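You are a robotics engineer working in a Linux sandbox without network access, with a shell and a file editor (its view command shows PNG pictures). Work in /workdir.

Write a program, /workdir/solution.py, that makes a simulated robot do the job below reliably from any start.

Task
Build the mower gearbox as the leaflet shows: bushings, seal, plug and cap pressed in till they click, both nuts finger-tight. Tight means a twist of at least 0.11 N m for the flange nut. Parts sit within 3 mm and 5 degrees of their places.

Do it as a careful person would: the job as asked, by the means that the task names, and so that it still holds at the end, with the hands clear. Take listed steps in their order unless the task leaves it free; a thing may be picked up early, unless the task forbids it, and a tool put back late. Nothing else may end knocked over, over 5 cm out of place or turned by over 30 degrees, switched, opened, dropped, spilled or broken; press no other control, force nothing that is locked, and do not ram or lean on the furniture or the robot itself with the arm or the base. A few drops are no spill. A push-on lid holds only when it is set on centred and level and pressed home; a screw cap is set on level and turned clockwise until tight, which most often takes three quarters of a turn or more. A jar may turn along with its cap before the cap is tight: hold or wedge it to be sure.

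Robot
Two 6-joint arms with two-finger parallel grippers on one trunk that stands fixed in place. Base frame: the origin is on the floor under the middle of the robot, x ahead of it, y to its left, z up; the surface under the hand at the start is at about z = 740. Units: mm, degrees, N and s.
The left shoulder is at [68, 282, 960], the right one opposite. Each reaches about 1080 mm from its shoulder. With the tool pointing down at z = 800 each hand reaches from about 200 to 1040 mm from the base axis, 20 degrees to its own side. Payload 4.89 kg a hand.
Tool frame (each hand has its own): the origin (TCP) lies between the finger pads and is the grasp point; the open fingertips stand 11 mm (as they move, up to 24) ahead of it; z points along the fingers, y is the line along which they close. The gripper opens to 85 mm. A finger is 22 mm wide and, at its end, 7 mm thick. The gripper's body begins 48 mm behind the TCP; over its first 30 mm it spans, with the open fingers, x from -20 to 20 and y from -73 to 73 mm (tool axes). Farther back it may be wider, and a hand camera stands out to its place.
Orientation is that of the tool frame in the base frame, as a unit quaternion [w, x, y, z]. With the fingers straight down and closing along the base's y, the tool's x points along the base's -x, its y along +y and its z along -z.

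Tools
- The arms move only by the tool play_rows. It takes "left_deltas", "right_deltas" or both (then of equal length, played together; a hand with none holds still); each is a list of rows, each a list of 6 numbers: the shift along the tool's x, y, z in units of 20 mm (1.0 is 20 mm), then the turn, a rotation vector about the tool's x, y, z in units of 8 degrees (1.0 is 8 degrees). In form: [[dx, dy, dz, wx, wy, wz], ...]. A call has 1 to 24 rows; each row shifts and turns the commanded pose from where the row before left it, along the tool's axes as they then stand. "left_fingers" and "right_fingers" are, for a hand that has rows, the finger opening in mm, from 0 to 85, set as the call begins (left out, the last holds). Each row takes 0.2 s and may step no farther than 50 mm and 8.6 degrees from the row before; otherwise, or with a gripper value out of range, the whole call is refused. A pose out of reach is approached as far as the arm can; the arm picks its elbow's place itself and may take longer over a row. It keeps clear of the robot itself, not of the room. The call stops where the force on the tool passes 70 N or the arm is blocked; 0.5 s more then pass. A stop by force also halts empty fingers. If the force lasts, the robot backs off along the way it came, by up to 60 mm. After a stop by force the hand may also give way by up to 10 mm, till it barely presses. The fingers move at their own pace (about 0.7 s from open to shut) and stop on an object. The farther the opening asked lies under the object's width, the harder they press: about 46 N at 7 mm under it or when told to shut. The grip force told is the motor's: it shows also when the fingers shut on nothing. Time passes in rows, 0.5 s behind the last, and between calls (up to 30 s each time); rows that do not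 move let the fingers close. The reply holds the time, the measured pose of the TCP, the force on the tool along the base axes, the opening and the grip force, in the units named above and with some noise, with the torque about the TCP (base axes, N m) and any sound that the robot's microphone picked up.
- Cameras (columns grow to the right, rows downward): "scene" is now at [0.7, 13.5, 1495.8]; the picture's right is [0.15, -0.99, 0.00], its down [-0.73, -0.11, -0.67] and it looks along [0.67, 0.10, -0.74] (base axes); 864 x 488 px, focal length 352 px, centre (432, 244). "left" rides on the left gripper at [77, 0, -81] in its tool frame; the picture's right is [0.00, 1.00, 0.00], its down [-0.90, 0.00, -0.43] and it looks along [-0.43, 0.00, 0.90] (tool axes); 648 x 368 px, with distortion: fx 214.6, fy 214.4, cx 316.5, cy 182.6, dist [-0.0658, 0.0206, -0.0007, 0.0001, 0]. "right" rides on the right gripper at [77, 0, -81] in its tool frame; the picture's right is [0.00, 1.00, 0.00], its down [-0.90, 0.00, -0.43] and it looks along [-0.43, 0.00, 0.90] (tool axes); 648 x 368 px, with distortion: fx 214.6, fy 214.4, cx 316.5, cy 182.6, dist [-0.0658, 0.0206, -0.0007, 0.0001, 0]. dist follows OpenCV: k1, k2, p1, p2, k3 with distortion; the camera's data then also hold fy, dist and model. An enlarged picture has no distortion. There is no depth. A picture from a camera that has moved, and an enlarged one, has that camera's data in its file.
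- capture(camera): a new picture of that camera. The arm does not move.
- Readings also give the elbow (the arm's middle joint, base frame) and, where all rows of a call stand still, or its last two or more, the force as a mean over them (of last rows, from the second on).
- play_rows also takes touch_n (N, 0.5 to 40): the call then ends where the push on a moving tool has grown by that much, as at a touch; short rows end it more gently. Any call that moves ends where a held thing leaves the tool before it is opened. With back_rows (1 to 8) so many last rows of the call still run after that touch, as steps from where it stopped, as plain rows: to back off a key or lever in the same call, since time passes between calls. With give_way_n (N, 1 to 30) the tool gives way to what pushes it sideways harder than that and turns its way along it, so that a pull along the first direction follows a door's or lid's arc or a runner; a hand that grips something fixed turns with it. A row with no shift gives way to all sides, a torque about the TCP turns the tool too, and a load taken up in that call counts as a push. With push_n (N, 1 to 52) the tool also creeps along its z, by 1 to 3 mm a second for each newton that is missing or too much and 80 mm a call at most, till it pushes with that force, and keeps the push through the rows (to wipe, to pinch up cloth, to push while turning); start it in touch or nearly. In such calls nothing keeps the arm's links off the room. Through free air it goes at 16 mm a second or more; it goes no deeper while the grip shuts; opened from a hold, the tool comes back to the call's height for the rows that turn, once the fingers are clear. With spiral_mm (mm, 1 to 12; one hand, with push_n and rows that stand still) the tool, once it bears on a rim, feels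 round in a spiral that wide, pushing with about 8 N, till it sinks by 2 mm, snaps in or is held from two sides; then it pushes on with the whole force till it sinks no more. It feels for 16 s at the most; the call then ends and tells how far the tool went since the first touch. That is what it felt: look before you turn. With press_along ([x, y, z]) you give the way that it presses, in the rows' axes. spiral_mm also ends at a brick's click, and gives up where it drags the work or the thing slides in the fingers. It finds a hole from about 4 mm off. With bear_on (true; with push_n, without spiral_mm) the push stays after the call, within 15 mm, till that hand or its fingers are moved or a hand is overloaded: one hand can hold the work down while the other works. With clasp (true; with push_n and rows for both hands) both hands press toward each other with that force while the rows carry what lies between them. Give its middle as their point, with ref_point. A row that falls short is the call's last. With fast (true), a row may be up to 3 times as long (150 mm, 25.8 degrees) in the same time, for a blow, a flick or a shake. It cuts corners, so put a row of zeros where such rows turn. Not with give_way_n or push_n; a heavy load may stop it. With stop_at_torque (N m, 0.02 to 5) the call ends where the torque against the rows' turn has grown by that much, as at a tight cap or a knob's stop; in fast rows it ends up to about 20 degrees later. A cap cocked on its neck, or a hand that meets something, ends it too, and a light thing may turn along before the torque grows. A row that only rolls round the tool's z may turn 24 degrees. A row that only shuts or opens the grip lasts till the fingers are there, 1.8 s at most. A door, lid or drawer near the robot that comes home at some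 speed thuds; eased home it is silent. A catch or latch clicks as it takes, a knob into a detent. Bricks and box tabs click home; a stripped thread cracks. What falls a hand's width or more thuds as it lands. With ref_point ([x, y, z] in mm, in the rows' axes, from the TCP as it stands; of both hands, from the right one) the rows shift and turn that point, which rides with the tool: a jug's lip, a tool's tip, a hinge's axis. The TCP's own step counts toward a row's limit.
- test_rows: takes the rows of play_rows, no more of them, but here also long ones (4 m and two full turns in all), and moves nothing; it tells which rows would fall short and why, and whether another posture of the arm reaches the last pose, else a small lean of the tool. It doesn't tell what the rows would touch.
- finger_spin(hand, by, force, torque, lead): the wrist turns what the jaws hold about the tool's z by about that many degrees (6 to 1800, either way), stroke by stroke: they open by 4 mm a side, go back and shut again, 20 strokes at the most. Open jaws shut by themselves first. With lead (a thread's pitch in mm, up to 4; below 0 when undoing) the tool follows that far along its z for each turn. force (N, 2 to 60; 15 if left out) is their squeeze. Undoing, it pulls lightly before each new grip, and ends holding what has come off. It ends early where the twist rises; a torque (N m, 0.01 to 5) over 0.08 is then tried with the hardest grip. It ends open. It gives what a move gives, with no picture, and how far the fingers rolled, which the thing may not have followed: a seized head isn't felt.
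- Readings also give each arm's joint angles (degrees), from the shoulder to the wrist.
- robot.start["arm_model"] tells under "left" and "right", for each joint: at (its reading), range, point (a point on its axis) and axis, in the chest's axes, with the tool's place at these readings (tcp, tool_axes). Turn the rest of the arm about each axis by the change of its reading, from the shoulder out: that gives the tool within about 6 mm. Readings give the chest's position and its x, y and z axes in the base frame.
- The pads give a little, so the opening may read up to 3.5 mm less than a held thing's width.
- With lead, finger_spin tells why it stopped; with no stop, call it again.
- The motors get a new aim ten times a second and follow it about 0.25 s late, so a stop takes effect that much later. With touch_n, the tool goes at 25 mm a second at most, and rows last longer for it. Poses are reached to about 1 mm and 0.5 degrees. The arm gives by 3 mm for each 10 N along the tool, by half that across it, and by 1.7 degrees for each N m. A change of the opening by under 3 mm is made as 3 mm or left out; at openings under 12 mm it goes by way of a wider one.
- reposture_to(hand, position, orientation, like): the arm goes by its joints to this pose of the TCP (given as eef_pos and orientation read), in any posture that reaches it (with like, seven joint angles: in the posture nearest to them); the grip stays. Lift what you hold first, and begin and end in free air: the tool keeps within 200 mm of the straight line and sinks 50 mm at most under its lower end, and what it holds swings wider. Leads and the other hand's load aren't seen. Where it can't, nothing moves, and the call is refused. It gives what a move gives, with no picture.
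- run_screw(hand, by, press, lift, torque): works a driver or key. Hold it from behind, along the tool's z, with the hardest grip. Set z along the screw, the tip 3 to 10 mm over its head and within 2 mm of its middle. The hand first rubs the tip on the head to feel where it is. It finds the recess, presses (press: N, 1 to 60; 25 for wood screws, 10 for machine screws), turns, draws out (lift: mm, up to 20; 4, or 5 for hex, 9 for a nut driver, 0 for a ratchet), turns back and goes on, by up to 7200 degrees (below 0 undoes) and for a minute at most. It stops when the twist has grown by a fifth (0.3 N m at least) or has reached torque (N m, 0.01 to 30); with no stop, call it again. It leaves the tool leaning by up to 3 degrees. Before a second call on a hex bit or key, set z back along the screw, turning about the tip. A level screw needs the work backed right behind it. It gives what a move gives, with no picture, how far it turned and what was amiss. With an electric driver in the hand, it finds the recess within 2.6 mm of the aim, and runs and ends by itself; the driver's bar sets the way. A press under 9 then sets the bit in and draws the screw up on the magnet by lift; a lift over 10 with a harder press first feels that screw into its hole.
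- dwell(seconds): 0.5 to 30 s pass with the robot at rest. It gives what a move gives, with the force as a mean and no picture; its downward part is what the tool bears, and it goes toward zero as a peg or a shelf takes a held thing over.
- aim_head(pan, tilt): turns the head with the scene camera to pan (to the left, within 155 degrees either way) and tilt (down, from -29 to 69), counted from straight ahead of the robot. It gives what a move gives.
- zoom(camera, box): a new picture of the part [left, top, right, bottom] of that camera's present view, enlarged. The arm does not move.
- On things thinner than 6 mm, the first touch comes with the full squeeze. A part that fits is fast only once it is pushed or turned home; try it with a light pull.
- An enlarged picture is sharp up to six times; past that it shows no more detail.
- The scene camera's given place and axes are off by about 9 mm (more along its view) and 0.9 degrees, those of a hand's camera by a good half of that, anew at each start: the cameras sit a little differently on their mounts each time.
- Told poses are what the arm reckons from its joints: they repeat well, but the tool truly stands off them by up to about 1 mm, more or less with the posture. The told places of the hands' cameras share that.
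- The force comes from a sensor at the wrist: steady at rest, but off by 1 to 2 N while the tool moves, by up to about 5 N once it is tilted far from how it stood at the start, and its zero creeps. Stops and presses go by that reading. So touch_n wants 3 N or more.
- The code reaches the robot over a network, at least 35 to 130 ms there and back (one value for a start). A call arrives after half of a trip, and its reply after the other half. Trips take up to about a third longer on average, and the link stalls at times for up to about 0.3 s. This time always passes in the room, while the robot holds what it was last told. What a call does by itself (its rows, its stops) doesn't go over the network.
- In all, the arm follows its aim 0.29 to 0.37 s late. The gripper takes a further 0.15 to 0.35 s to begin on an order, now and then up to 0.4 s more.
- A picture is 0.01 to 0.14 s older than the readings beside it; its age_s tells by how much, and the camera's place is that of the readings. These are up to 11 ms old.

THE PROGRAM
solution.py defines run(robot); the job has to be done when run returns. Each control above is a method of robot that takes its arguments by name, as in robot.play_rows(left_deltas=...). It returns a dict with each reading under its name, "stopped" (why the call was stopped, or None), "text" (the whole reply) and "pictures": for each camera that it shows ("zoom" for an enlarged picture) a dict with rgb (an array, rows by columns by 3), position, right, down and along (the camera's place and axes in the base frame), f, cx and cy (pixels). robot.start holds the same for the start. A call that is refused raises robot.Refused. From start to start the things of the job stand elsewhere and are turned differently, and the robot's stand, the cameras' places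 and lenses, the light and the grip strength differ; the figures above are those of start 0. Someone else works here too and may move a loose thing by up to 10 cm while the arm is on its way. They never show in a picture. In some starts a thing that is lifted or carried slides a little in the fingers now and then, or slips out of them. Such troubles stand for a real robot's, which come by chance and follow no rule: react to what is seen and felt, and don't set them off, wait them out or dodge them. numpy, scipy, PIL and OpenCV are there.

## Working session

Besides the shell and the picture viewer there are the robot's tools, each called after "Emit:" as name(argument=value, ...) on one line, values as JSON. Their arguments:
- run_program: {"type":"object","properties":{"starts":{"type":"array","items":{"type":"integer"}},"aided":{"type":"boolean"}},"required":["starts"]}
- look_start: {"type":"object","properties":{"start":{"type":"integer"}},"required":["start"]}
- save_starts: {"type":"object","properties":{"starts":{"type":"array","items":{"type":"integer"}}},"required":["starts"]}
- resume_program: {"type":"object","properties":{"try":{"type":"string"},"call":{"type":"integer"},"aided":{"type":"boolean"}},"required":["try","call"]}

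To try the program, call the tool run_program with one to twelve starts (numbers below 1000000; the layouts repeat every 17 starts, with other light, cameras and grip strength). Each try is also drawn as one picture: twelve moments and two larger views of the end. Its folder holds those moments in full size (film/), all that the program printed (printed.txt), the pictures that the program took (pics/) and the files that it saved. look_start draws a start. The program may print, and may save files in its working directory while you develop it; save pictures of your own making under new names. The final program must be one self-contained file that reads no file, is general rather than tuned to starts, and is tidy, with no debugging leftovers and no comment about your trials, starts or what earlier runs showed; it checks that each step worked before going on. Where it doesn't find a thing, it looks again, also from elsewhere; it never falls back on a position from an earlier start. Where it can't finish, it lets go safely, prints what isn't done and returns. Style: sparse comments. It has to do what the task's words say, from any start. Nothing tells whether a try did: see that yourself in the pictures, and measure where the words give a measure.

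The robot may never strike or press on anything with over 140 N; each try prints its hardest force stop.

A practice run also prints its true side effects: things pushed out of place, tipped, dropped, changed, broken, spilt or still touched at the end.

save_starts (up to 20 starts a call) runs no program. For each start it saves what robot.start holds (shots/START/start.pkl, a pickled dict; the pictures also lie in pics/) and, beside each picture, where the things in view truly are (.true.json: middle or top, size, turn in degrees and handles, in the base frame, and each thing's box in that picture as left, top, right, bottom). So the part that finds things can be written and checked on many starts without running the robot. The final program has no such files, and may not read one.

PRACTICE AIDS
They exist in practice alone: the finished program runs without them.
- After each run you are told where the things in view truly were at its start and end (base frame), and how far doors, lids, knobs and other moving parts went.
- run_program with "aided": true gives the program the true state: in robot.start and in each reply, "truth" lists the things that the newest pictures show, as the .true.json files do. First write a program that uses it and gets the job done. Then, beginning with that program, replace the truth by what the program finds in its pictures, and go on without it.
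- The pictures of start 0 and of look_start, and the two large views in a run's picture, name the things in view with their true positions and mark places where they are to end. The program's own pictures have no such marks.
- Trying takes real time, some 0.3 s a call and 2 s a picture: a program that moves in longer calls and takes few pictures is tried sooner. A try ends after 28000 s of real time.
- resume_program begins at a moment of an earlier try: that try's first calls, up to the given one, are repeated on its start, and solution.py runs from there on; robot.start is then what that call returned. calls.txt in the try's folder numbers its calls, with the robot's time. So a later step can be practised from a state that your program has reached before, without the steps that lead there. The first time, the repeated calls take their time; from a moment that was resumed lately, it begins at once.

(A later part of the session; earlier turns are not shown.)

```bash
cd /workdir/dev; cat src/40_hand.py src/50_bench.py
```

```text
# ---------------------------------------------------------------- arms

STILL = [0.0] * 6
STIFFNESS = 2.5
SPAN = 880.0
WRIST = 60.0
HOME = np.array([400.0, 520.0])
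BACK = np.vstack([corners(b) for b in gripper_boxes(85)[:3]])


class Rig:
    """The robot and its latest readings."""

    def __init__(self, robot):
        self.robot, self.reply, self.clicked = robot, robot.start, False
        self.hands = [Hand(self, "left", 1), Hand(self, "right", -1)]

    def call(self, control, **arguments):
        try:
            reply = getattr(self.robot, control)(**arguments)
        except self.robot.Refused as refusal:
            self.reply = self.robot.dwell(seconds=0.5)
            raise Trouble(f"{control} was refused: {refusal}")
        self.clicked |= any(row.startswith("heard") and ("snap" in row or "click" in row) for row in reply["text"].splitlines())
        if "left_eef_pos" in reply:
            self.reply = reply
            for hand in self.hands:
                if hand.load:
                    hand.load.T = hand.pose @ hand.hold
        return reply

    def play(self, rows, fingers=None, **options):
        """Plays the rows of one or both hands; tells why they were stopped, if they were."""
        count = max(map(len, rows.values()))
        for first in range(0, count, 24):
            arguments = dict(options)
            for hand, own in rows.items():
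                arguments[f"{hand.name}_deltas"] = (own + [STILL] * (count - len(own)))[first:first + 24]
                if fingers is not None:
                    arguments[f"{hand.name}_fingers"] = float(np.clip(fingers, 0, 85))
            stopped = self.call("play_rows", **arguments)["stopped"]
            if stopped:
                return stopped
        return None

    def go(self, paths, fingers=None):
        """Moves hands through free air; a path is a list of poses, each perhaps with its mm a row."""
        stopped = self.play({hand: hand.rows([*path, None]) for hand, path in paths.items()}, fingers)
        goals = {hand: hand.aim for hand in paths}
        astray = [hand for hand in paths if hand.settle() > 12]
        if not stopped or "force" in stopped:
            for hand in astray:
                hand.barred.append(goals[hand])
        if stopped or astray:
            raise Trouble(f"a move ended early: {stopped or 'its goal was not reached'}")


class Hand:
    def __init__(self, rig, name, side):
        self.rig, self.name, self.side = rig, name, side
        start = rig.robot.start
        self.lens = start["pictures"][name]
        self.mount = inv(self.pose) @ told_pose(self.lens)
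        self.shoulder = np.add(start["chest position"], start["arm_model"][name]["point"][0])
        self.aim, self.camera, self.barred = self.pose, Camera(), []
        self.load, self.hold, self.grasp, self.width, self.misses = None, None, None, 0.0, 0
        self.seeming, self.clarity = None, 0.0

    def read(self, key):
        return self.rig.reply[f"{self.name}_{key}"]

    @property
    def pose(self):
        T = move(*self.read("eef_pos"))
        T[:3, :3] = Rotation.from_quat(np.roll(self.read("orientation"), -1)).as_matrix()
        return T

    @property
    def opening(self):
        return self.read("gripper_width")

    def plane(self, T):
        """The direction in which the arm stretches out to reach this pose, and its wrist's place."""
        wrist = apply(T, [0, 0, -242]) - self.shoulder
        return bearing(wrist) + self.side * np.degrees(np.arcsin(127 / max(norm(wrist[:2]), 128))), wrist

    def roll(self, T):
        return wrap(heading(T @ DOWN) - self.plane(T)[0])

    def joints(self, T):
        """The wrist's three joints at this pose, from the shoulder; there are none near where they line up."""
        angle, wrist = self.plane(T)
        across = turn(z=angle)[:3, 1]
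        link = np.cross(T[:3, 2], across)
        joint = wrist - 100 * link / norm(link)
        return np.array([wrist, joint, joint - across * (joint @ across)] * bool(norm(link) > 0.45)).reshape(-1, 3)

    def stretch(self, T):
        """The distance that upper arm and forearm, 817 mm together, have to span."""
        return next((norm(joint) for joint in self.joints(T)[2:]), 1000.0)

    def room(self, T, opening, cloud):
        """How far the gripper and the wrist keep from a cloud of points at this pose, and the wrist from the bench."""
        gaps = [min(norm(cloud - joint, axis=1).min(initial=999), joint[2] - BENCH - 15) - WRIST
                for joint in self.joints(T) + self.shoulder]
        return min([clearance(T, opening, cloud), *gaps])

    def reaches(self, T, spare=0.0):
        """Whether the arm gets to this pose, clear of the other one at its home and of poses that it failed at."""
        if not (250 < self.stretch(T) < 797 - spare and abs(self.roll(T)) < 163):
            return False
        points = np.vstack([self.joints(T) + self.shoulder, T[:3, 3]])[:, :2]
        near = norm(points - HOME * (1, -self.side), axis=1).min() < 190
        return not near and all(norm(gap(P, T) / np.repeat([50, 20], 3)) > 1 for P in self.barred)

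    def spans(self, points, spare=0.0):
        """Whether the hand can work straight down at these points of the bench."""
        return norm(points[..., :2] - self.shoulder[:2], axis=-1) < SPAN - spare

    def between(self, start, goal, step=45.0):
        """Poses that lead to the goal; the wrist turns the way that avoids its stop."""
        yaws = [self.roll(T) + self.plane(T)[0] for T in (start, goal)]
        tilts = [gap(turn(z=yaw) @ DOWN, T)[3:] for yaw, T in zip(yaws, (start, goal))]
        shift, swing = goal[:3, 3] - start[:3, 3], np.hypot(yaws[1] - yaws[0], norm(tilts[1] - tilts[0]))
        count = int(max(1, np.ceil(norm(shift) / step), np.ceil(swing / min(7.6, step))))
        for t in np.arange(1, count + 1) / count:
            T = tool(start[:3, 3] + t * shift, yaws[0] + t * (yaws[1] - yaws[0]))
            T = T @ turn(*(tilts[0] + t * (tilts[1] - tilts[0])))
            yield move(*turn(z=self.plane(T)[0])[:3, 0] * -np.clip(self.stretch(T) - 802, 0, 60)) @ T

    def rows(self, path):
        """Rows from the present aim along a path; None in it is a pause."""
        rows = []
        for leg in path:
            if leg is None:
                rows.append(STILL)
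                continue
            for T in self.between(self.aim, *(leg if isinstance(leg, tuple) else [leg])):
                for left in range(int(norm(T[:3, 3] - self.aim[:3, 3]) / 49) + 1, 0, -1):
                    row = gap(self.aim, T) / left
                    rows.append((row / [20, 20, 20, 8, 8, 8]).tolist())
                    self.aim = self.aim @ screw(row)
        return rows

    def settle(self):
        """Brings the reckoned aim nearer to the measured pose and tells how far they were apart."""
        off = gap(self.aim, self.pose)
        self.aim = self.aim @ screw(off * np.repeat([1 if norm(off[:3]) > 1 else 0.35, 1 if norm(off[3:]) > 0.5 else 0.35], 3))
        return norm(off[:3]) + norm(off[3:])

    def go(self, *path, fingers=None):
        self.rig.go({self: path}, fingers)

    def blockers(self):
        fingers = Thing(Shape("fingers", [], boxes=gripper_boxes(self.opening + 1.2)[3:]), self.pose)
        return [fingers, self.load] if self.load else [fingers]

    def lowest(self, T, droop=0.0):
        """The height of the lowest point of the hand and its load; its back and wrist count as lower by droop."""
        points = [corners(b) for opening in (20, 85) for b in gripper_boxes(opening)]
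        if self.load:
            points.append(apply(self.hold, self.load.shape.skin))
        back = min([apply(T, BACK)[:, 2].min(), *self.joints(T)[:, 2] + self.shoulder[2] - WRIST])
        return min(apply(T, np.vstack(points))[:, 2].min(), back - droop)

    def grip(self, opening):
        if self.rig.play({self: [STILL] * 2}, opening):
            self.rig.play({self: [STILL] * 2})
        self.settle()

    def lower(self, goal, force, beyond=6.0, step=3.0):
        """Goes down to beyond the goal unless pushed back that hard; returns the height left over the goal."""
        stopped = self.rig.play({self: self.rows([(above(goal, -beyond), step), None, None])}, touch_n=force)
        left = self.pose[2, 3] - goal[2, 3]
        if stopped:
            self.aim = above(goal, left)
        note("lower", left, gap(goal, self.pose))
        return left

    def press(self, force, count=12, **options):
        """Pushes straight down with this force."""
        if lean(self.aim @ DOWN) > 2:
            options["press_along"] = (-self.aim[2, :3]).tolist()
        self.rig.play({self: [STILL] * count}, push_n=force, **options)
        self.aim = above(self.pose, 0 if "spiral_mm" in options else -self.read("ft_force")[2] / STIFFNESS)

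    def lookouts(self, point, yaw, distance, pitch=0.0, slant=0.0):
        """Poses whose camera sees the point from that far, slant degrees off the fingers' direction.

        Each leans a little more toward the shoulder than the one before.
        """
        ray = turn(y=-slant)[:3, 2] * distance
        T = tool((0, 0, 0), yaw, pitch) @ move(*-(self.mount @ self.camera.fix)[:3, 3] - ray)
        axis = turn(z=bearing(point - self.shoulder))[:3, 1]
        return filter(self.reaches, (move(*point) @ turn(*-tilt * axis) @ T for tilt in range(0, 50, 4)))

    def zoom(self, box):
        picture = self.rig.call("zoom", camera=self.name, box=[float(b) for b in box])["pictures"]["zoom"]
        view = View(picture, self.camera, self.blockers())
        # The camera's told place and the tool's differ by a little; the tool's is the one that counts.
        view.told[:3, 3] = self.pose[:3, 3] - view.told[:3, :3] @ inv(self.mount)[:3, 3]
        return view

    def snap(self, points, margin=4.0):
        """An enlarged picture of these points and a margin (mm) round them."""
        q = apply(inv(self.pose @ self.mount @ self.camera.fix), np.reshape(points, (-1, 3)))
        lens, xy = self.lens, q[:, :2] / np.maximum(q[:, 2:], 20)
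        r2 = np.minimum((xy ** 2).sum(1, keepdims=True), 3)
        uv = lens["f"] * xy * (1 + lens["dist"][0] * r2 + lens["dist"][1] * r2 ** 2) + (lens["cx"], lens["cy"])
        size = np.array(lens["rgb"].shape[1::-1])
        need = np.ptp(uv, axis=0) + 2 * margin * lens["f"] / np.median(q[:, 2])
        half = size / 2 * np.clip((need / size).max(), 1 / 6, 1)
        middle = np.clip((uv.min(0) + uv.max(0)) / 2, half, size - half)
        return self.zoom([*middle - half, *middle + half])



# ---------------------------------------------------------------- the bench

LOW, HIGH = np.array([202.0, -620.0]), np.array([1190.0, 760.0])
CELL, FRONT = 4.0, 330.0
USUAL = {INPUT: 0.55, OUTPUT: 0.65, CLUSTER: 0.68, DOWEL: 0.68}
USUAL_FALLEN = {INPUT: 0.42, OUTPUT: 0.48, DOWEL: 0.5, NUT: 0.56, CLUSTER: 0.55}
VIVID = (BUSHING, CLUSTER, NUT, SEAL, CAP)
LEDGES = {RACK: (6, 18), CASE: (12, 24), COVER: (33,)}
ODD_TILTS = (15, 35, 55, 75, 105, 135, 160)


def usual(thing):
    """The support that such a thing has as a rule."""
    return USUAL_FALLEN.get(thing.shape, 0.7) if thing.fallen else USUAL.get(thing.shape, 0.85)


def showing(views, thing):
    ends = apply(thing.T, [(0, 0, 0), (0, 0, min(thing.shape.height, 56))])
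    return [view for view in views if view.shows(view.project(ends)).all()]


def make_out(top, views, shape, z=0.0):
    """The places where a large thing may stand as (support, thing), the likeliest first."""
    found = []
    for score, guess in top.find(shape, stances(shape, z), 5):
        own = [view for view in views if view.shows(view.project(guess.middle))]
        for view in sorted(own, key=lambda view: -len(view.trace(guess)[0]))[:2]:
            thing = Thing(shape, guess.T)
            spot(thing, view, 20, slack=ROUGH, swing=4)
            support = fit_ends(thing, view, ROUGH)
            thing.T = level(thing.T, guess.place[2])
            found.append((score + support, support, thing))
    return [hit[1:] for hit in sorted(found, key=lambda hit: -hit[0])]


def gone(thing, views, others):
    """Whether the views would show the thing if it were still there, and do not."""
    own = [view for view in showing(views, thing) if view.sees(thing, others, 0.5)]
    supports = [fit(Thing(thing.shape, thing.T), [view], STANDING, (2.5, 1.5, 1.2, 1), others) for view in own]
    wood, seen = bare(own, thing.place + ring(thing.shape.radius / 3, 0)[:, :3])
    return bool(own) and max(supports) < 0.55 * usual(thing) and wood.sum() > 0.6 * seen.sum()


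def inside(body, points):
    """How deep these points lie within the outline of a body, seen from above."""
    hull = cv2.convexHull(np.float32(body[:, :2]))
    return np.array([cv2.pointPolygonTest(hull, (float(x), float(y)), True) for x, y, _ in points])


def overlap(a, b):
    """Whether two things would stand in each other."""
    small, large = sorted((a, b), key=lambda thing: thing.shape.radius)
    if norm(a.middle[:2] - b.middle[:2]) > large.shape.radius + large.shape.height:
        return False
    return inside(large.skin(), [small.middle])[0] > -0.6 * small.shape.radius


def clash(a, b):
    """Whether two upright parts would stand in each other, seeing that a low one fits under a gear."""
    need = max(p[2] + q[2] for p, q in product(a.shape.tubes, b.shape.tubes) if p[3] < q[4] and q[3] < p[4])
    return norm(a.place[:2] - b.place[:2]) < need - 4


def alike(a, b):
    return a.shape is b.shape and norm(a.middle[:2] - b.middle[:2]) < 8 + a.shape.size / 3


def ledges(place, shape, known):
    """The heights over the bench at which a part may rest near a place."""
    heights, bench = set(), True
    for thing in known:
        if thing.shape in LEDGES:
            depth = inside(thing.skin(), [place])[0]
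            if depth > -shape.size / 2:
                heights |= {round(thing.place[2] - BENCH + z) for z in LEDGES[thing.shape]}
            bench &= depth < 25
            if thing.shape is COVER and norm(apply(inv(thing.T), place)[:2] - np.outer(BORES, (1, 0)), axis=1).min() < 12:
                heights.add(round(thing.place[2] - BENCH + COVER.height))
        elif thing.shape in (CLUSTER, OUTPUT, PULLEY) and not thing.fallen and norm(thing.place[:2] - place[:2]) < 26 + shape.size / 2:
            heights.add(round(thing.place[2] - BENCH + KIT[thing.shape][2]))
    return sorted(heights | {0} if bench else heights)


def hidden(place, heights, eye, things):
    """How much of a small part at one of these heights over a place the things would hide."""
    points = np.vstack([ring(6, BENCH + z + 7, *place[:2])[::5, :3] for z in heights])
    return np.any([thing.hides(points, eye, 0) for thing in things], axis=0).mean()


def paint(grid, points, margin, value, low=LOW):
    """Sets the cells that lie under the points' hull, grown by the margin."""
    hull = cv2.convexHull(np.int32((points[:, 1::-1] - low[::-1]) / CELL + 0.5))
    cv2.fillConvexPoly(grid, hull, value)
    cv2.polylines(grid, [hull], True, value, max(1, round(2 * margin / CELL)))
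    return grid


class Bench:
    """What stands where, as far as the cameras have seen."""

    def __init__(self):
        self.loose, self.wrong, self.rack = [], [], None
        self.cells = np.dstack(np.meshgrid(*(np.arange(a, b, CELL) for a, b in zip(LOW, HIGH)), [BENCH], indexing="ij"))
        self.covered, self.wood, self.sure = np.zeros((3, *self.cells.shape[:2]), "u1")
        self.strangers, self.spikes, self.wall = np.zeros((3, 0, 3))
        self.clutter = None

    def learn_wood(self, views):
        cells = self.cells[self.cells[:, 0, 0] >= FRONT]
        tints = [view.tint(cells)[view.shows(view.project(cells))] for view in views]
        views[0].camera.wood = np.median(np.vstack(tints), axis=0)[:2]

    def chart(self, views, known):
        """Maps what else covers the wood, and takes it to be the taller the wider it is."""
        wood, seen = bare(views, self.cells, known)
        self.wood[seen], self.covered[seen] = wood[seen], ~wood[seen]
        for thing in known:
            paint(self.covered, thing.skin(), 6 + thing.shape.height / 5, 0)
        taken = cv2.medianBlur(self.covered, 3) & (np.cumsum(self.wood, axis=0) > 12)
        depth = CELL * cv2.distanceTransform(taken, cv2.DIST_L2, 3)
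        count = np.cumsum(taken, axis=0)
        run = CELL * (count - np.maximum.accumulate(count * (1 - taken), axis=0))
        large = cv2.dilate(np.uint8(depth > 45), np.ones((31, 31))) > 0
        height = np.minimum(12 + 2.2 * np.where(large, run, depth), 270) * (depth > CELL)
        sparse = np.indices(height.shape).sum(0) % 3 == 0
        self.strangers = np.vstack([self.cells[(height > z) & (sparse | (depth < 12))] + (0, 0, z + 10)
                                    for z in range(10, 270, 20)])

    def free_places(self, thing, known, margin):
        """Where on the bench the thing could stand, turned as it is, with this much room all round."""
        free = self.sure.copy()
        free[cv2.medianBlur(self.covered, 3) > 0] = 0
        for other in known:
            paint(free, other.skin(), 2, 0)
        size = int((thing.shape.radius + margin) / CELL) + 1
        stamp = paint(np.zeros((2 * size + 1,) * 2, "u1"), thing.skin(), margin, 1, thing.place[:2] - size * CELL)
        return self.cells[::3, ::3][cv2.erode(free, stamp, borderValue=0)[::3, ::3] > 0]

    def holes(self):
        return apply(self.rack.T, [(x, y, 0) for x, y in RACK_HOLES])[:, :2]

    def foot(self, bench, place):
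        """The height at which a thing stands there: a hole of the rack takes it 6 mm over the bench."""
        return bench + 6 * (norm(self.holes() - place[:2], axis=1).min() < 6)

    def on_wood(self, thing, views):
        """The share of bare wood round a thing."""
        if overlap(thing, self.rack):
            return float(thing.place[2] > self.rack.place[2] + 3)
        wood, seen = bare(views, thing.place + ring(thing.shape.radius + 7, 0)[:, :3])
        return wood.sum() / max(seen.sum(), 1)

    def suspects(self, views, shapes, low, high, known):
        """Things of these shapes that the views of one camera may show, each with its merit."""
        camera, out = views[0].camera, []
        top = TopView(views, low, high, 1.0, camera.bench)
        for shape in shapes:
            found = [thing for _, thing in top.find(shape, stances(shape), 25)]
            if shape in (INPUT, IDLER, OUTPUT, DOWEL):
                found += [thing for _, thing in top.find(shape, stances(shape, 6), 25) if overlap(thing, self.rack)]
                found += [Thing(shape, move(x, y, camera.bench + 6)) for x, y in self.holes()]
            for thing in found:
                own = showing(views, thing)
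                if not own or abs(thing.place[2] - self.foot(camera.bench, thing.place)) > 1:
                    continue
                doubt = 0.3 * max(off_colour(thing, own) - 0.7, 0) + max(0.85 - self.on_wood(thing, own), 0)
                if doubt > 0.5 or any(overlap(thing, other) for other in known):
                    continue
                racked = thing.place[2] > camera.bench + 3
                fits = [Thing(shape, thing.T) for _ in own]
                support = np.mean([fit(t, [view], (1, 1, 0.7, 0.005, 0.005, 5), (1.5, 1.2, 1)) for t, view in zip(fits, own)])
                doubt += 0.1 * max(np.ptp([t.place[:2] for t in fits], axis=0).max() - 1, 0)
                end_on = all(norm(view.eye[:2] - thing.place[:2]) < 60 for view in own)
                doubt += {IDLER: 0.3 * (end_on or not racked), DOWEL: 0.4 * racked}.get(shape, 0)
                out.append((support / usual(thing) - doubt, thing))
        return out

    def stands(self, thing):
        """Whether a part stands upright on the bench or in the rack."""
        return lean(thing.T) < 1 and abs(thing.place[2] - self.foot(BENCH, thing.place)) < 3.5

    def crowded(self, thing, others):
        """Whether there is anything near a part that it could lean on."""
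        points = np.vstack([self.strangers] + [other.skin() for other in others])
        return norm(points[:, :2] - thing.middle[:2], axis=1).min() < 1.3 * thing.shape.size + 5

    def unexplained(self, views, known):
        wholly = [thing for thing in known if thing in self.loose and thing.shape not in (COVER, PULLEY)]
        return [view.without(known, wholly) for view in views]

    def learn_clutter(self, views, known):
        """Notes what shows before anything has been moved.

        What shows outside the kit's area may be thin and tall, and what is not seen at the sides taller still.
        A wall is taken to stand a little behind that area.
        """
        marks, seen = self.marks(self.unexplained(views, known))
        self.clutter = 0.8 * cv2.dilate(np.float32(np.where(seen, marks, 0.5)), np.ones((5, 5)))
        for thing in known:
            if thing.shape in (CASE, COVER):
                paint(self.clutter, thing.skin(), 16, 0)
        kit = np.vstack([thing.skin() for thing in known])
        back = kit[:, 0].max() + 150
        self.wall = np.mgrid[back:back + 50:40, LOW[1]:HIGH[1]:20, BENCH:BENCH + 420:20].reshape(3, -1).T
        foreign = (self.clutter > 0.15) & (paint(np.zeros_like(self.sure), kit, 60, 1) == 0) & (self.cells[..., 0] > 500)
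        height = foreign * np.where(~seen & (np.abs(self.cells[..., 1] - 70) > 500), 290, 170)
        self.spikes = np.vstack([self.cells[::3, ::3][height[::3, ::3] > z] + (0, 0, z) for z in range(10, 290, 25)])
        paint(self.sure, corners([kit.min(0), kit.max(0)]), 60, 1)[foreign | (self.cells[..., 0] < FRONT)] = 0
        self.clutter[cv2.morphologyEx(self.covered, cv2.MORPH_OPEN, np.ones((11, 11))) > 0] = 1
        self.clutter[self.cells[..., 0] > back - 20] = 1

    def cluttered(self, thing):
        """A doubt about a thing that is seen where something else showed from the start."""
        cell = np.clip((thing.middle[:2] - LOW) // CELL, 0, np.subtract(self.clutter.shape, 1))
        return np.clip(self.clutter[tuple(np.int32(cell))] - 0.25, 0, 0.3 if self.stands(thing) else 1)

    def marks(self, views):
        """How thickly sharp edges that are heeded lie on each cell, and which cells are seen."""
        total, seen = np.zeros((2, *self.wood.shape), "f4")
        for view in views:
            edges = norm(edge_field(view.image - cv2.GaussianBlur(view.image, (0, 0), 2), 0.04), axis=2) * view.heeded
            uv = view.project(self.cells + (0, 0, 8))
            total += view.shows(uv) * sample(cv2.GaussianBlur(edges, (0, 0), 4 * view.K[0, 0] / (view.eye[2] - BENCH)), uv)[..., 0]
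            seen += view.shows(uv)
        return total / np.maximum(seen, 1), seen > 0

    def strays(self, views, shapes, known):
        """Things of these shapes that may have come down where something new shows, each with its merit."""
        views, out = self.unexplained(views, known), []
        heat = self.marks(views)[0] - self.clutter
        large = sum(paint(np.zeros_like(self.wood), thing.skin(), 3, 1) for thing in known if thing.shape in LEDGES) > 0
        for part, count, bonus in ((heat * ~large, 12, 0.2), (heat * large, 8, -0.1)):
            for _ in range(count):
                cell = np.unravel_index(part.argmax(), part.shape)
                if part[cell] < 0.12:
                    break
                cv2.circle(part, tuple(map(int, cell[::-1])), 5, 0, -1)
                place = self.cells[cell]
                own = [view for view in views if view.shows(view.project(place))]
                own = sorted(own, key=lambda view: norm(view.eye - place) + 200 * hidden(place, [0], view.eye, known))[:2]
                for shape in shapes:
                    support, thing = make_out_lie(shape, own, place, ledges(place, shape, known))
                    merit = min(support / usual(thing), 1.1) + bonus - max(0.5 - heat[cell], 0) - 0.15 * (len(own) < 2)
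                    merit = max(merit, min(heat[cell] + 0.2, 0.62))
                    out.append((merit - 0.3 * max(off_colour(thing, own) - 1, 0), thing))
                    note("stray", place[:2], heat[cell], large[cell], support, off_colour(thing, own), lean(thing.T), out[-1][0])
        return out

    def admit(self, suspects, wanted, confirm):
        """Takes the likeliest suspects that are confirmed as the wanted things."""
        wanted, tried, excludes = list(wanted), [], overlap if self.clutter is None else clash
        suspects = [(merit - 0.3 * sum(alike(thing, other) for other in self.wrong), thing) for merit, thing in suspects]
        for merit, thing in sorted(suspects, key=lambda hit: -hit[0] + 0.4 * (hit[1].shape is DOWEL)):
            if merit < 0.55 or thing.shape not in wanted or len(tried) > 4 or any(alike(thing, t) for t in tried):
                continue
            parts = [t for t in self.loose if t.shape in KIT]
            if any(alike(thing, t) or self.stands(thing) and self.stands(t) and excludes(thing, t) for t in parts):
                continue
            if confirm(thing):
                wanted.remove(thing.shape)
                self.loose.append(thing)
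            else:
                tried.append(thing)
        self.wrong += tried
```

```bash
cd /workdir/dev; sed -n 1,360p src/60_worker.py
```

```text
# ---------------------------------------------------------------- finding and handling things

# Height of the fingertips over the thing's foot; width there; the turns of the hand that suit it.
Grip = namedtuple("Grip", "tip width every phase x y squeeze", defaults=(0, 0, 0, 0, 10))
GRIPS = {
    CASE: Grip(6, 76, 180), COVER: Grip(15, 76, 180), BUSHING: Grip(6.5, 22), INPUT: Grip(32, 15),
    IDLER: Grip(30, 9.9), CLUSTER: Grip(15, 26.7, 30, 15), OUTPUT: Grip(52, 9.9), DOWEL: Grip(13, 10),
    NUT: Grip(3.5, 13.8, 60), PLUG: Grip(9, 16), SEAL: Grip(1.8, 24.2, squeeze=3.4), PULLEY: Grip(1.2, 47.8),
    CAP: Grip(2.5, 18),
}
BY_THE_BOSS = Grip(35, 24.8, x=BORES[1])
Plan = namedtuple("Plan", "merit thing hand grip yaw pitch opening")
PITCHES = (0, 12, 24, 36)
CRUISE = 118.0
# The lean from which a part still settles on its foot with ease.
STEADY = {CLUSTER: 40, PULLEY: 34, SEAL: 28, CAP: 20, NUT: 27, BUSHING: 10, PLUG: 6, DOWEL: 5}
NEAR_SPANS = (1.5, 1.2, 0.8, 0.5, 0.3)


def grasp_pose(thing, grip, yaw, pitch=0.0):
    """A tilted finger takes a low thing near its lower corner."""
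    aside = -np.clip(pitch / 3, -5, 5) * (thing.shape.height < 20)
    tip = max(grip.tip, 1.2 + (11 - abs(aside)) * abs(np.sin(np.radians(pitch))))
    yaw -= heading(thing.T)
    if grip.every:
        yaw += wrap(grip.phase - yaw, grip.every)
    return thing.T @ tool((grip.x, 0, tip), yaw, pitch) @ move(-aside, 0, -fingertip(grip.width))


def planned_hold(plan):
    return inv(grasp_pose(plan.thing, plan.grip, plan.yaw, plan.pitch)) @ plan.thing.T


def way_costs(shape, hold, width):
    """The pitches of the hand at which a held part could be let go, and what speaks against each."""
    x, _, z = hold[:3, 2]
    pitches = np.degrees(np.arctan2(x, -z)) % 3 + np.arange(-75, 73, 3)
    up = np.array([np.sin(np.radians(pitches)), 0 * pitches, -np.cos(np.radians(pitches))])
    leans = np.degrees(np.arccos(np.clip(hold[:3, 2] @ up, -1, 1)))
    leans = np.minimum(leans, 180 - leans) if shape in REVERSIBLE and shape is not SEAL else leans
    part, fingers = (apply(hold, shape.skin) @ up).min(0), fingertip(width) * up[2] - 11 * np.abs(up[0])
    hover, steady = np.maximum(part - fingers + 0.8, 0), STEADY.get(shape, 1.5)
    standing = 2 * (leans / steady) ** 2 + 2 * (hover / min(steady / 2, 8)) ** 2
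    headlong = leans > (105 if shape is BUSHING else 126)
    lying = 8 + leans / 30 + 7 * headlong + hover / 3 + np.abs(leans[:, None] - RESTS[shape]).min(1) / 6
    costs = np.where(standing < 3.5, standing, lying) + steepness(pitches)
    return pitches, costs + 99 * ((BACK @ up).min(0) < np.minimum(part, fingers) + 12)


def steepness(pitch):
    return np.maximum(np.abs(pitch) - 40, 0) / 12 + np.abs(pitch) / 100


def ways_down(shape, hold, width):
    """Poses about a point of the bench in which a held part can be let go, the best first."""
    pitches, costs = way_costs(shape, hold, width)
    poses = [tool((0, 0, 0), 0, pitches[k]) @ hold for k in np.argsort(costs) if costs[k] < 99]
    return [move(*-apply(T, (0, 0, shape.height / 2))[:2], -apply(T, shape.skin)[:, 2].min()) @ T for T in poses]


def pinches(thing, loosely=False):
    """The grips that would hold a part however it lies, as (firmness, pose of the tool, grip).

    A loose grip only has much of the part between the fingers, which turn it as they shut.
    """
    body = apply(thing.T, thing.shape.body())
    (*_, floor), (*_, top), reach = body.min(0), body.max(0), thing.shape.size + 12
    for aside, pitch in product(range(0, 360, 15), range(-56, 57, 8)):
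        if aside % (180 if 8 < lean(thing.T) < 172 else 45) and pitch % 24:
            continue
        frame = tool((*thing.middle[:2], floor), bearing(thing.T[:, 2]) + aside, pitch)
        x, y, z = np.float32(apply(inv(frame), body).T)
        sin, cos = np.sin(np.radians(pitch)), np.cos(np.radians(pitch))
        tips = np.array([(u, h + 11 * abs(sin)) for h in (1.2, 3, 4.3, 5.5, 7.5, 10, 16, 24, 34, 45) if h < top - floor - 2
                         for u in np.arange(-reach, reach, reach / 11)]) @ [[cos, sin], [sin, -cos]]
        cover = np.minimum(11 - np.abs(x - np.float32(tips[:, :1])), np.float32(tips[:, 1:]) - z)
        sides = []
        for sign in (1, -1):
            out = np.where(cover > -1, sign * y, -99)
            behind = out.max(1, keepdims=True) - out
            touch = np.float32((behind < 0.6) & (cover > 0))
            mx, mz, square = (touch @ np.c_[x, z, x * x + z * z]).T / np.maximum(touch.sum(1), 1)
            spread = np.sqrt(np.maximum(square - mx ** 2 - mz ** 2, 0))
            sides.append(np.c_[mx, sign * out.max(1), mz, np.minimum((cover - 8 * behind).max(1), 6), np.minimum(spread, 4)])
        for tip, share, a, b in zip(tips, (cover > 0).mean(1), *sides):
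            width, (depth, spread), middle = a[1] - b[1], np.minimum(a[3:], b[3:]), (a[:3] + b[:3]) / 2
            skew = norm((a - b)[:3:2]) / max(width, 1)
            if 5 < width < 74 and (share > 0.4 if loosely else depth > 2 and skew < 0.6):
                point = apply(frame, (x.mean(), middle[1], z.mean()) if loosely else middle)
                firmness = 20 * share if loosely else 0.8 * depth + spread / 2 - 4 * skew
                firmness -= norm(point - thing.middle) / 25 + steepness(pitch)
                gx, gy, gz = apply(inv(thing.T), point)
                grip = GRIPS[thing.shape]._replace(tip=gz, width=width, every=0, x=gx, y=gy)
                yield firmness, frame @ move(tip[0], middle[1], tip[1] - fingertip(width)), grip


class Mover:
    """Brings the hands and their cameras to places, clear of what is known to stand on the bench."""

    def __init__(self, robot):
        self.rig, self.bench = Rig(robot), Bench()
        self.hands = self.rig.hands
        self.case, self.built = None, {}

    def things(self, *without):
        things = self.case, self.bench.rack, *self.bench.loose, *self.built.values()
        return [thing for thing in things if thing is not None and thing not in without]

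    def cloud(self, place, *without):
        """Points on everything near a place."""
        points = np.vstack([self.bench.strangers, self.bench.wall] + [thing.skin() for thing in self.things(*without)])
        return points[norm(points[:, :2] - place[:2], axis=1) < 280]

    def surroundings(self, thing):
        """Points on everything near a thing, also on the flat faces that it may lie on."""
        return np.vstack([self.cloud(thing.middle, thing)] + [apply(t.T, t.shape.tops()) for t in self.things(thing)])

    def venture(self, hand, T, opening):
        """A cost, from 0 to 6, for reaching in among things whose height is not known."""
        spikes = self.bench.spikes[norm(self.bench.spikes[:, :2] - T[:2, 3], axis=1) < 320]
        return np.clip(4 - hand.room(T, opening, spikes), 0, 18) / 3

    def home(self, hand):
        return tool((*HOME * (1, hand.side), BENCH + 270), 0)

    def parked(self, hand):
        return norm(hand.aim[:3, 3] - self.home(hand)[:3, 3]) < 30

    def hand_for(self, point):
        return max(self.hands, key=lambda h: (h.spans(point), not self.parked(h), -norm(point - h.shoulder)))

    def leeway(self, hand, way):
        """How far the hand and its load keep from tall strangers along the way, 15 mm at the most."""
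        tall, least = self.bench.strangers[self.bench.strangers[:, 2] > BENCH + CRUISE - 30], 15.0
        for T in (T for a, b in zip(way, way[1:]) for T in hand.between(a, b)):
            least = min(least, clearance(T, 85, tall))
            if hand.load:
                foot = (T @ hand.hold)[:3, 3]
                beside = tall[tall[:, 2] > foot[2] - 15, :2] - foot[:2]
                least = min(least, norm(beside, axis=1).min(initial=999) - hand.load.shape.radius)
        return least

    def route(self, hand, goal):
        """Up over the parts, across and down to the goal; tall things are passed on the robot's side."""
        if norm(goal[:2, 3] - hand.aim[:2, 3]) < 5 and norm(gap(hand.aim, goal)[3:]) < 4:
            return [(goal, 25)]
        ends = [above(T, max(hand.camera.bench + CRUISE - hand.lowest(T, 55), 0)) for T in (hand.aim, goal)]
        ways = [ends] + [[ends[0], *(move(min(x - T[0, 3], 0)) @ T for T in ends), ends[1]] for x in (720, 560)]
        way = max(ways, key=lambda way: self.leeway(hand, way))
        path = [(way[0], 30)] * bool(way[0][2, 3] > hand.aim[2, 3] + 3) + way[1:]
        return path + [None, (goal, 20)] * bool(way[-1][2, 3] > goal[2, 3])

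    def park(self, hand):
        if not self.parked(hand):
            hand.go(*self.route(hand, self.home(hand)))

    def travel(self, hand, goal, fingers=None):
        self.park(self.hands[hand.side > 0])
        hand.go(*self.route(hand, goal), fingers=fingers)

    def lookout(self, hand, point, yaw, distance, pitch=0.0, slant=0.0):
        """A pose with the camera over a point, or as near to that as reach and room allow."""
        cloud = self.cloud(point, hand.load)
        for aside, farther in product((0, 45, -45, 90, -90), (0, 40, 90)):
            for T in hand.lookouts(point, yaw + aside, distance + farther, pitch, slant):
                high = hand.lowest(T) > hand.camera.bench + CRUISE
                if high and clearance(T, 85, cloud) > 20 and not self.venture(hand, T, 85):
                    return T
        return None

    def look_at(self, hand, *how, fingers=None):
        T = self.lookout(hand, *how)
        if T is None:
            raise Trouble("there is no place to look from")
        self.travel(hand, T, fingers)


class Finder(Mover):
    """Keeps track of where things are; doubt is a thing whose place has to be looked at again."""

    def __init__(self, robot):
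        super().__init__(robot)
        self.doubt, self.scans = None, 0

    def casting(self):
        """The topmost casting of the gearbox."""
        return next((thing for thing in self.built.values() if thing.shape is COVER), self.case)

    def shift_gearbox(self, T):
        """Moves the whole gearbox so that its topmost casting has this pose."""
        shift = T @ inv(self.casting().T)
        for thing in (self.case, *self.built.values()):
            thing.T = shift @ thing.T

    def scan(self):
        """Both cameras go over the bench, each time a little aside of before; returns the views of each."""
        for hand in self.hands:
            self.park(hand)
        groups, shift = [[] for _ in self.hands], (0, 55, -55)[self.scans % 3]
        self.scans += 1
        for y, order in ((130, 1), (-130, -1)):
            for x, distance in ((320, 320), (480, 320), (645, 320), (820, 320), (1000, 390))[::order]:
                points = [np.array([max(x - abs(shift), 300), 70 + 260 * hand.side + y + shift, BENCH]) for hand in self.hands]
                self.rig.go({hand: [next(hand.lookouts(p, 0, distance, 0, 10))] for hand, p in zip(self.hands, points)})
                for views, hand, p in zip(groups, self.hands, points):
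                    views.append(hand.snap([p + (a, b, 0) for a in (-125, 125 + 30 * (x > 900)) for b in (-170, 170)], 0))
        return groups

    def calibrate(self, hand, candidates):
        """Corrects the hand's camera on the first of these castings that proves to be one."""
        for thing in candidates:
            base, views = hand.plane(tool(thing.place, 0))[0], []
            for yaw, *how in ((-110, 270, 0, 12), (-50, 300, -20, 24), (0, 250, 0, 0), (110, 270, 0, 12), (110, 250, 20, 8)):
                self.look_at(hand, thing.middle, base + yaw, *how)
                views.append(hand.snap(thing.skin(), 12))
            support = calibrate(Thing(thing.shape, thing.T), views)
            note("calibrated", hand.name, thing.shape.name, support, gap(np.eye(4), hand.camera.fix), hand.camera.bench, hand.camera.grey)
            if support > 0.72:
                return
            hand.camera.reset()
        raise Trouble("the castings were not found")

    def feel_bench(self, hand):
        """Touches a free place with shut fingers, which tells the height of the bench and so of the camera."""
        places = self.bench.free_places(Thing(PULLEY, self.case.T), self.things(), 30)
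        for place in sorted(places[hand.spans(places, 70)], key=lambda p: norm(p - self.case.place))[:1]:
            goal = tool((*place[:2], hand.camera.bench + fingertip(0)), hand.plane(tool(place, 0))[0])
            self.travel(hand, above(goal, 12), 0)
            hand.lower(goal, 4, 8)
            hand.press(6, 4)
            rise = hand.pose[2, 3] - goal[2, 3]
            hand.go((above(goal, 25), 10))
            note("bench", hand.name, rise, hand.camera.bench + rise)
            if abs(rise) < 4.5:
                hand.camera.bench += rise
                hand.camera.fix = inv(hand.mount) @ move(z=-rise) @ hand.mount @ hand.camera.fix

    def explore(self):
        """Finds the castings, corrects both cameras on them, and then makes out the other things."""
        groups = self.scan()
        views = sum(groups, [])

        def large_things():
            top = TopView(views, LOW, HIGH, 3.0, BENCH)
            found = [[thing for _, thing in make_out(top, views, shape)] for shape in (CASE, COVER, RACK)]
            if not all(found):
                raise Trouble("the castings were not found")
            self.case, self.bench.loose, self.bench.rack = found[0][0], found[1][:1], found[2][0]
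            for own in groups:
                self.bench.learn_wood(own)
            return found

        cases, covers, _ = large_things()
        self.bench.chart(views, self.things())
        for hand in self.hands:
            self.calibrate(hand, sorted((cases[0], covers[0]), key=lambda t: norm(t.place - hand.shoulder)))
        large_things()
        self.take_stock(groups, LOW, HIGH)
        for _ in range(2):
            if self.missing():
                self.take_stock(self.scan(), LOW, HIGH)
        self.bench.learn_clutter(views, self.things())
        for hand in self.hands[::-1]:
            self.feel_bench(hand)

    def missing(self):
        have = [thing.shape for thing in self.things() + [hand.load for hand in self.hands if hand.load]]
        return [shape for shape in KIT for _ in range(KIT[shape][0] - have.count(shape))]

    def take_stock(self, groups, low, high):
        """Finds the small parts that are missing and charts the rest of what the views show."""
        wanted, suspects = self.missing(), []
        castings = [thing for thing in self.things() if thing.shape in (CASE, COVER)]
        for views in groups * bool(wanted):
            eyes = np.array([view.eye[:2] for view in views])
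            patch = np.maximum(low, eyes.min(0) - 230), np.minimum(high, eyes.max(0) + (340, 230))
            suspects += self.bench.suspects(views, dict.fromkeys(wanted), *patch, castings)
        if self.bench.clutter is None:
            self.bench.admit(suspects, wanted, lambda thing: True)
        elif wanted:
            suspects += self.bench.strays(sum(groups, []), dict.fromkeys(wanted), self.things())
            self.bench.admit([(merit - self.bench.cluttered(thing), thing) for merit, thing in suspects], wanted, self.examine)
        self.bench.chart(sum(groups, []), self.things())
        note("stock", [(t.shape.name, t.place.round().tolist()) for t in self.bench.loose if t.shape in wanted], "of", len(wanted))

    def scout(self, place):
        return max(self.hands, key=lambda hand: (hand.spans(place, -60), not hand.load, -norm(place - hand.shoulder)))

    def vantages(self, hand, place, heights, others):
        """Two poses, well apart, from which the camera sees a place past the other things."""
        rated = []
        for aside in range(-150, 151, 25):
            T = self.lookout(hand, place, hand.plane(tool(place, 0))[0] + aside, 200, 0, 20)
            if T is not None:
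                eye = (T @ hand.mount)[:3, 3]
                rated.append((hidden(place, heights, eye, others) + abs(abs(aside) - 50) / 500, eye, T))
        pairs = [(a + b + max(100 - norm(p - q), 0) / 200, [A, B]) for (a, p, A), (b, q, B) in combinations(rated, 2)]
        return min(pairs, key=lambda pair: pair[0], default=(0, []))[1]

    def examine(self, thing):
        """Makes out from two sides how a part stands or lies; tells whether it is there."""
        shape, middle, others, views = thing.shape, thing.middle, self.things(thing), []
        hand, heights = self.scout(middle), ledges(middle, shape, others)
        for T in self.vantages(hand, middle, heights, others):
            self.travel(hand, T)
            views += self.bench.unexplained([hand.snap(middle, (shape.height + shape.radius) / 2 + 16)], others)
        if not views:
            return False
        support, seen = make_out_lie(shape, views, middle, heights)
        if support < 0.9 * usual(seen) and self.bench.crowded(thing, others):
            support, seen = max((support, seen), make_out_lie(shape, views, middle, heights, ODD_TILTS), key=lambda hit: hit[0])
        merit = support / usual(seen) - 0.25 * max(off_colour(seen, views) - 1.5, 0) - self.bench.cluttered(seen)
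        note("examine", shape.name, support, merit, off_colour(seen, views), lean(seen.T), seen.middle, seen.skin()[:, 2].min())
        for view in views:
            show("examine", view, [seen], others)
        if merit < (0.55 if shape in VIVID else 0.68) or seen.skin()[:, 2].min() < hand.camera.bench - 3.5:
            return False
        # The seal has a right way up, though its faces look alike: it keeps the side that it was known to show.
        up = (0, 0, 1) + 7 * (shape is SEAL) * thing.T[:3, 2]
        thing.T, thing.examined = above(seen.T, BENCH - hand.camera.bench), True
        if shape in REVERSIBLE and thing.T[:3, 2] @ up < 0:
            thing.T = thing.T @ move(z=shape.height) @ DOWN
        erect = Thing(shape, level(thing.T, thing.place[2]))
        if lean(thing.T) < 3.5 and self.bench.stands(erect):
            thing.T = erect.T
        return True

    def look_again(self, everywhere):
        """Brings what is known up to date round the doubted thing, or all over the bench."""
        if everywhere:
            groups, low, high = self.scan(), LOW, HIGH
        else:
            place, views = self.doubt.place, []
            hand = self.scout(place)
            for aside in (-70, 70):
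                point = np.array([place[0], place[1] + aside, BENCH])
                self.look_at(hand, point, 0, 330, 0, 6)
                views.append(hand.snap([point + (a, b, 0) for a in (-135, 135) for b in (-170, 170)], 0))
            groups, low, high = [views], place[:2] - 220, place[:2] + 220
        views, casting, doubted, self.doubt = sum(groups, []), self.casting(), self.doubt, None
        for thing in (casting, self.bench.rack, *self.bench.loose):
            if any(thing is hand.load for hand in self.hands):
                continue
            if not (thing is doubted and thing.shape not in KIT or gone(thing, views, self.things(thing))):
                continue
            note("gone", thing.shape.name, thing.place)
            if thing.shape in KIT:
                self.bench.loose.remove(thing)
                continue
            top = TopView(views, low, high, 3.0, BENCH)
            z = (thing.place[2] - BENCH) * (thing in self.built.values())
            for support, seen in make_out(top, views, thing.shape, z)[:1]:
                note("large", support, seen.place, heading(seen.T))
                if support > 0.5 and thing is casting:
                    flipped = bool(self.built) and abs(wrap(heading(seen.T) - heading(thing.T))) > 90
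                    self.shift_gearbox(seen.T @ turn(z=180 * flipped))
                elif support > 0.35 and thing is not casting:
                    thing.T = seen.T
```

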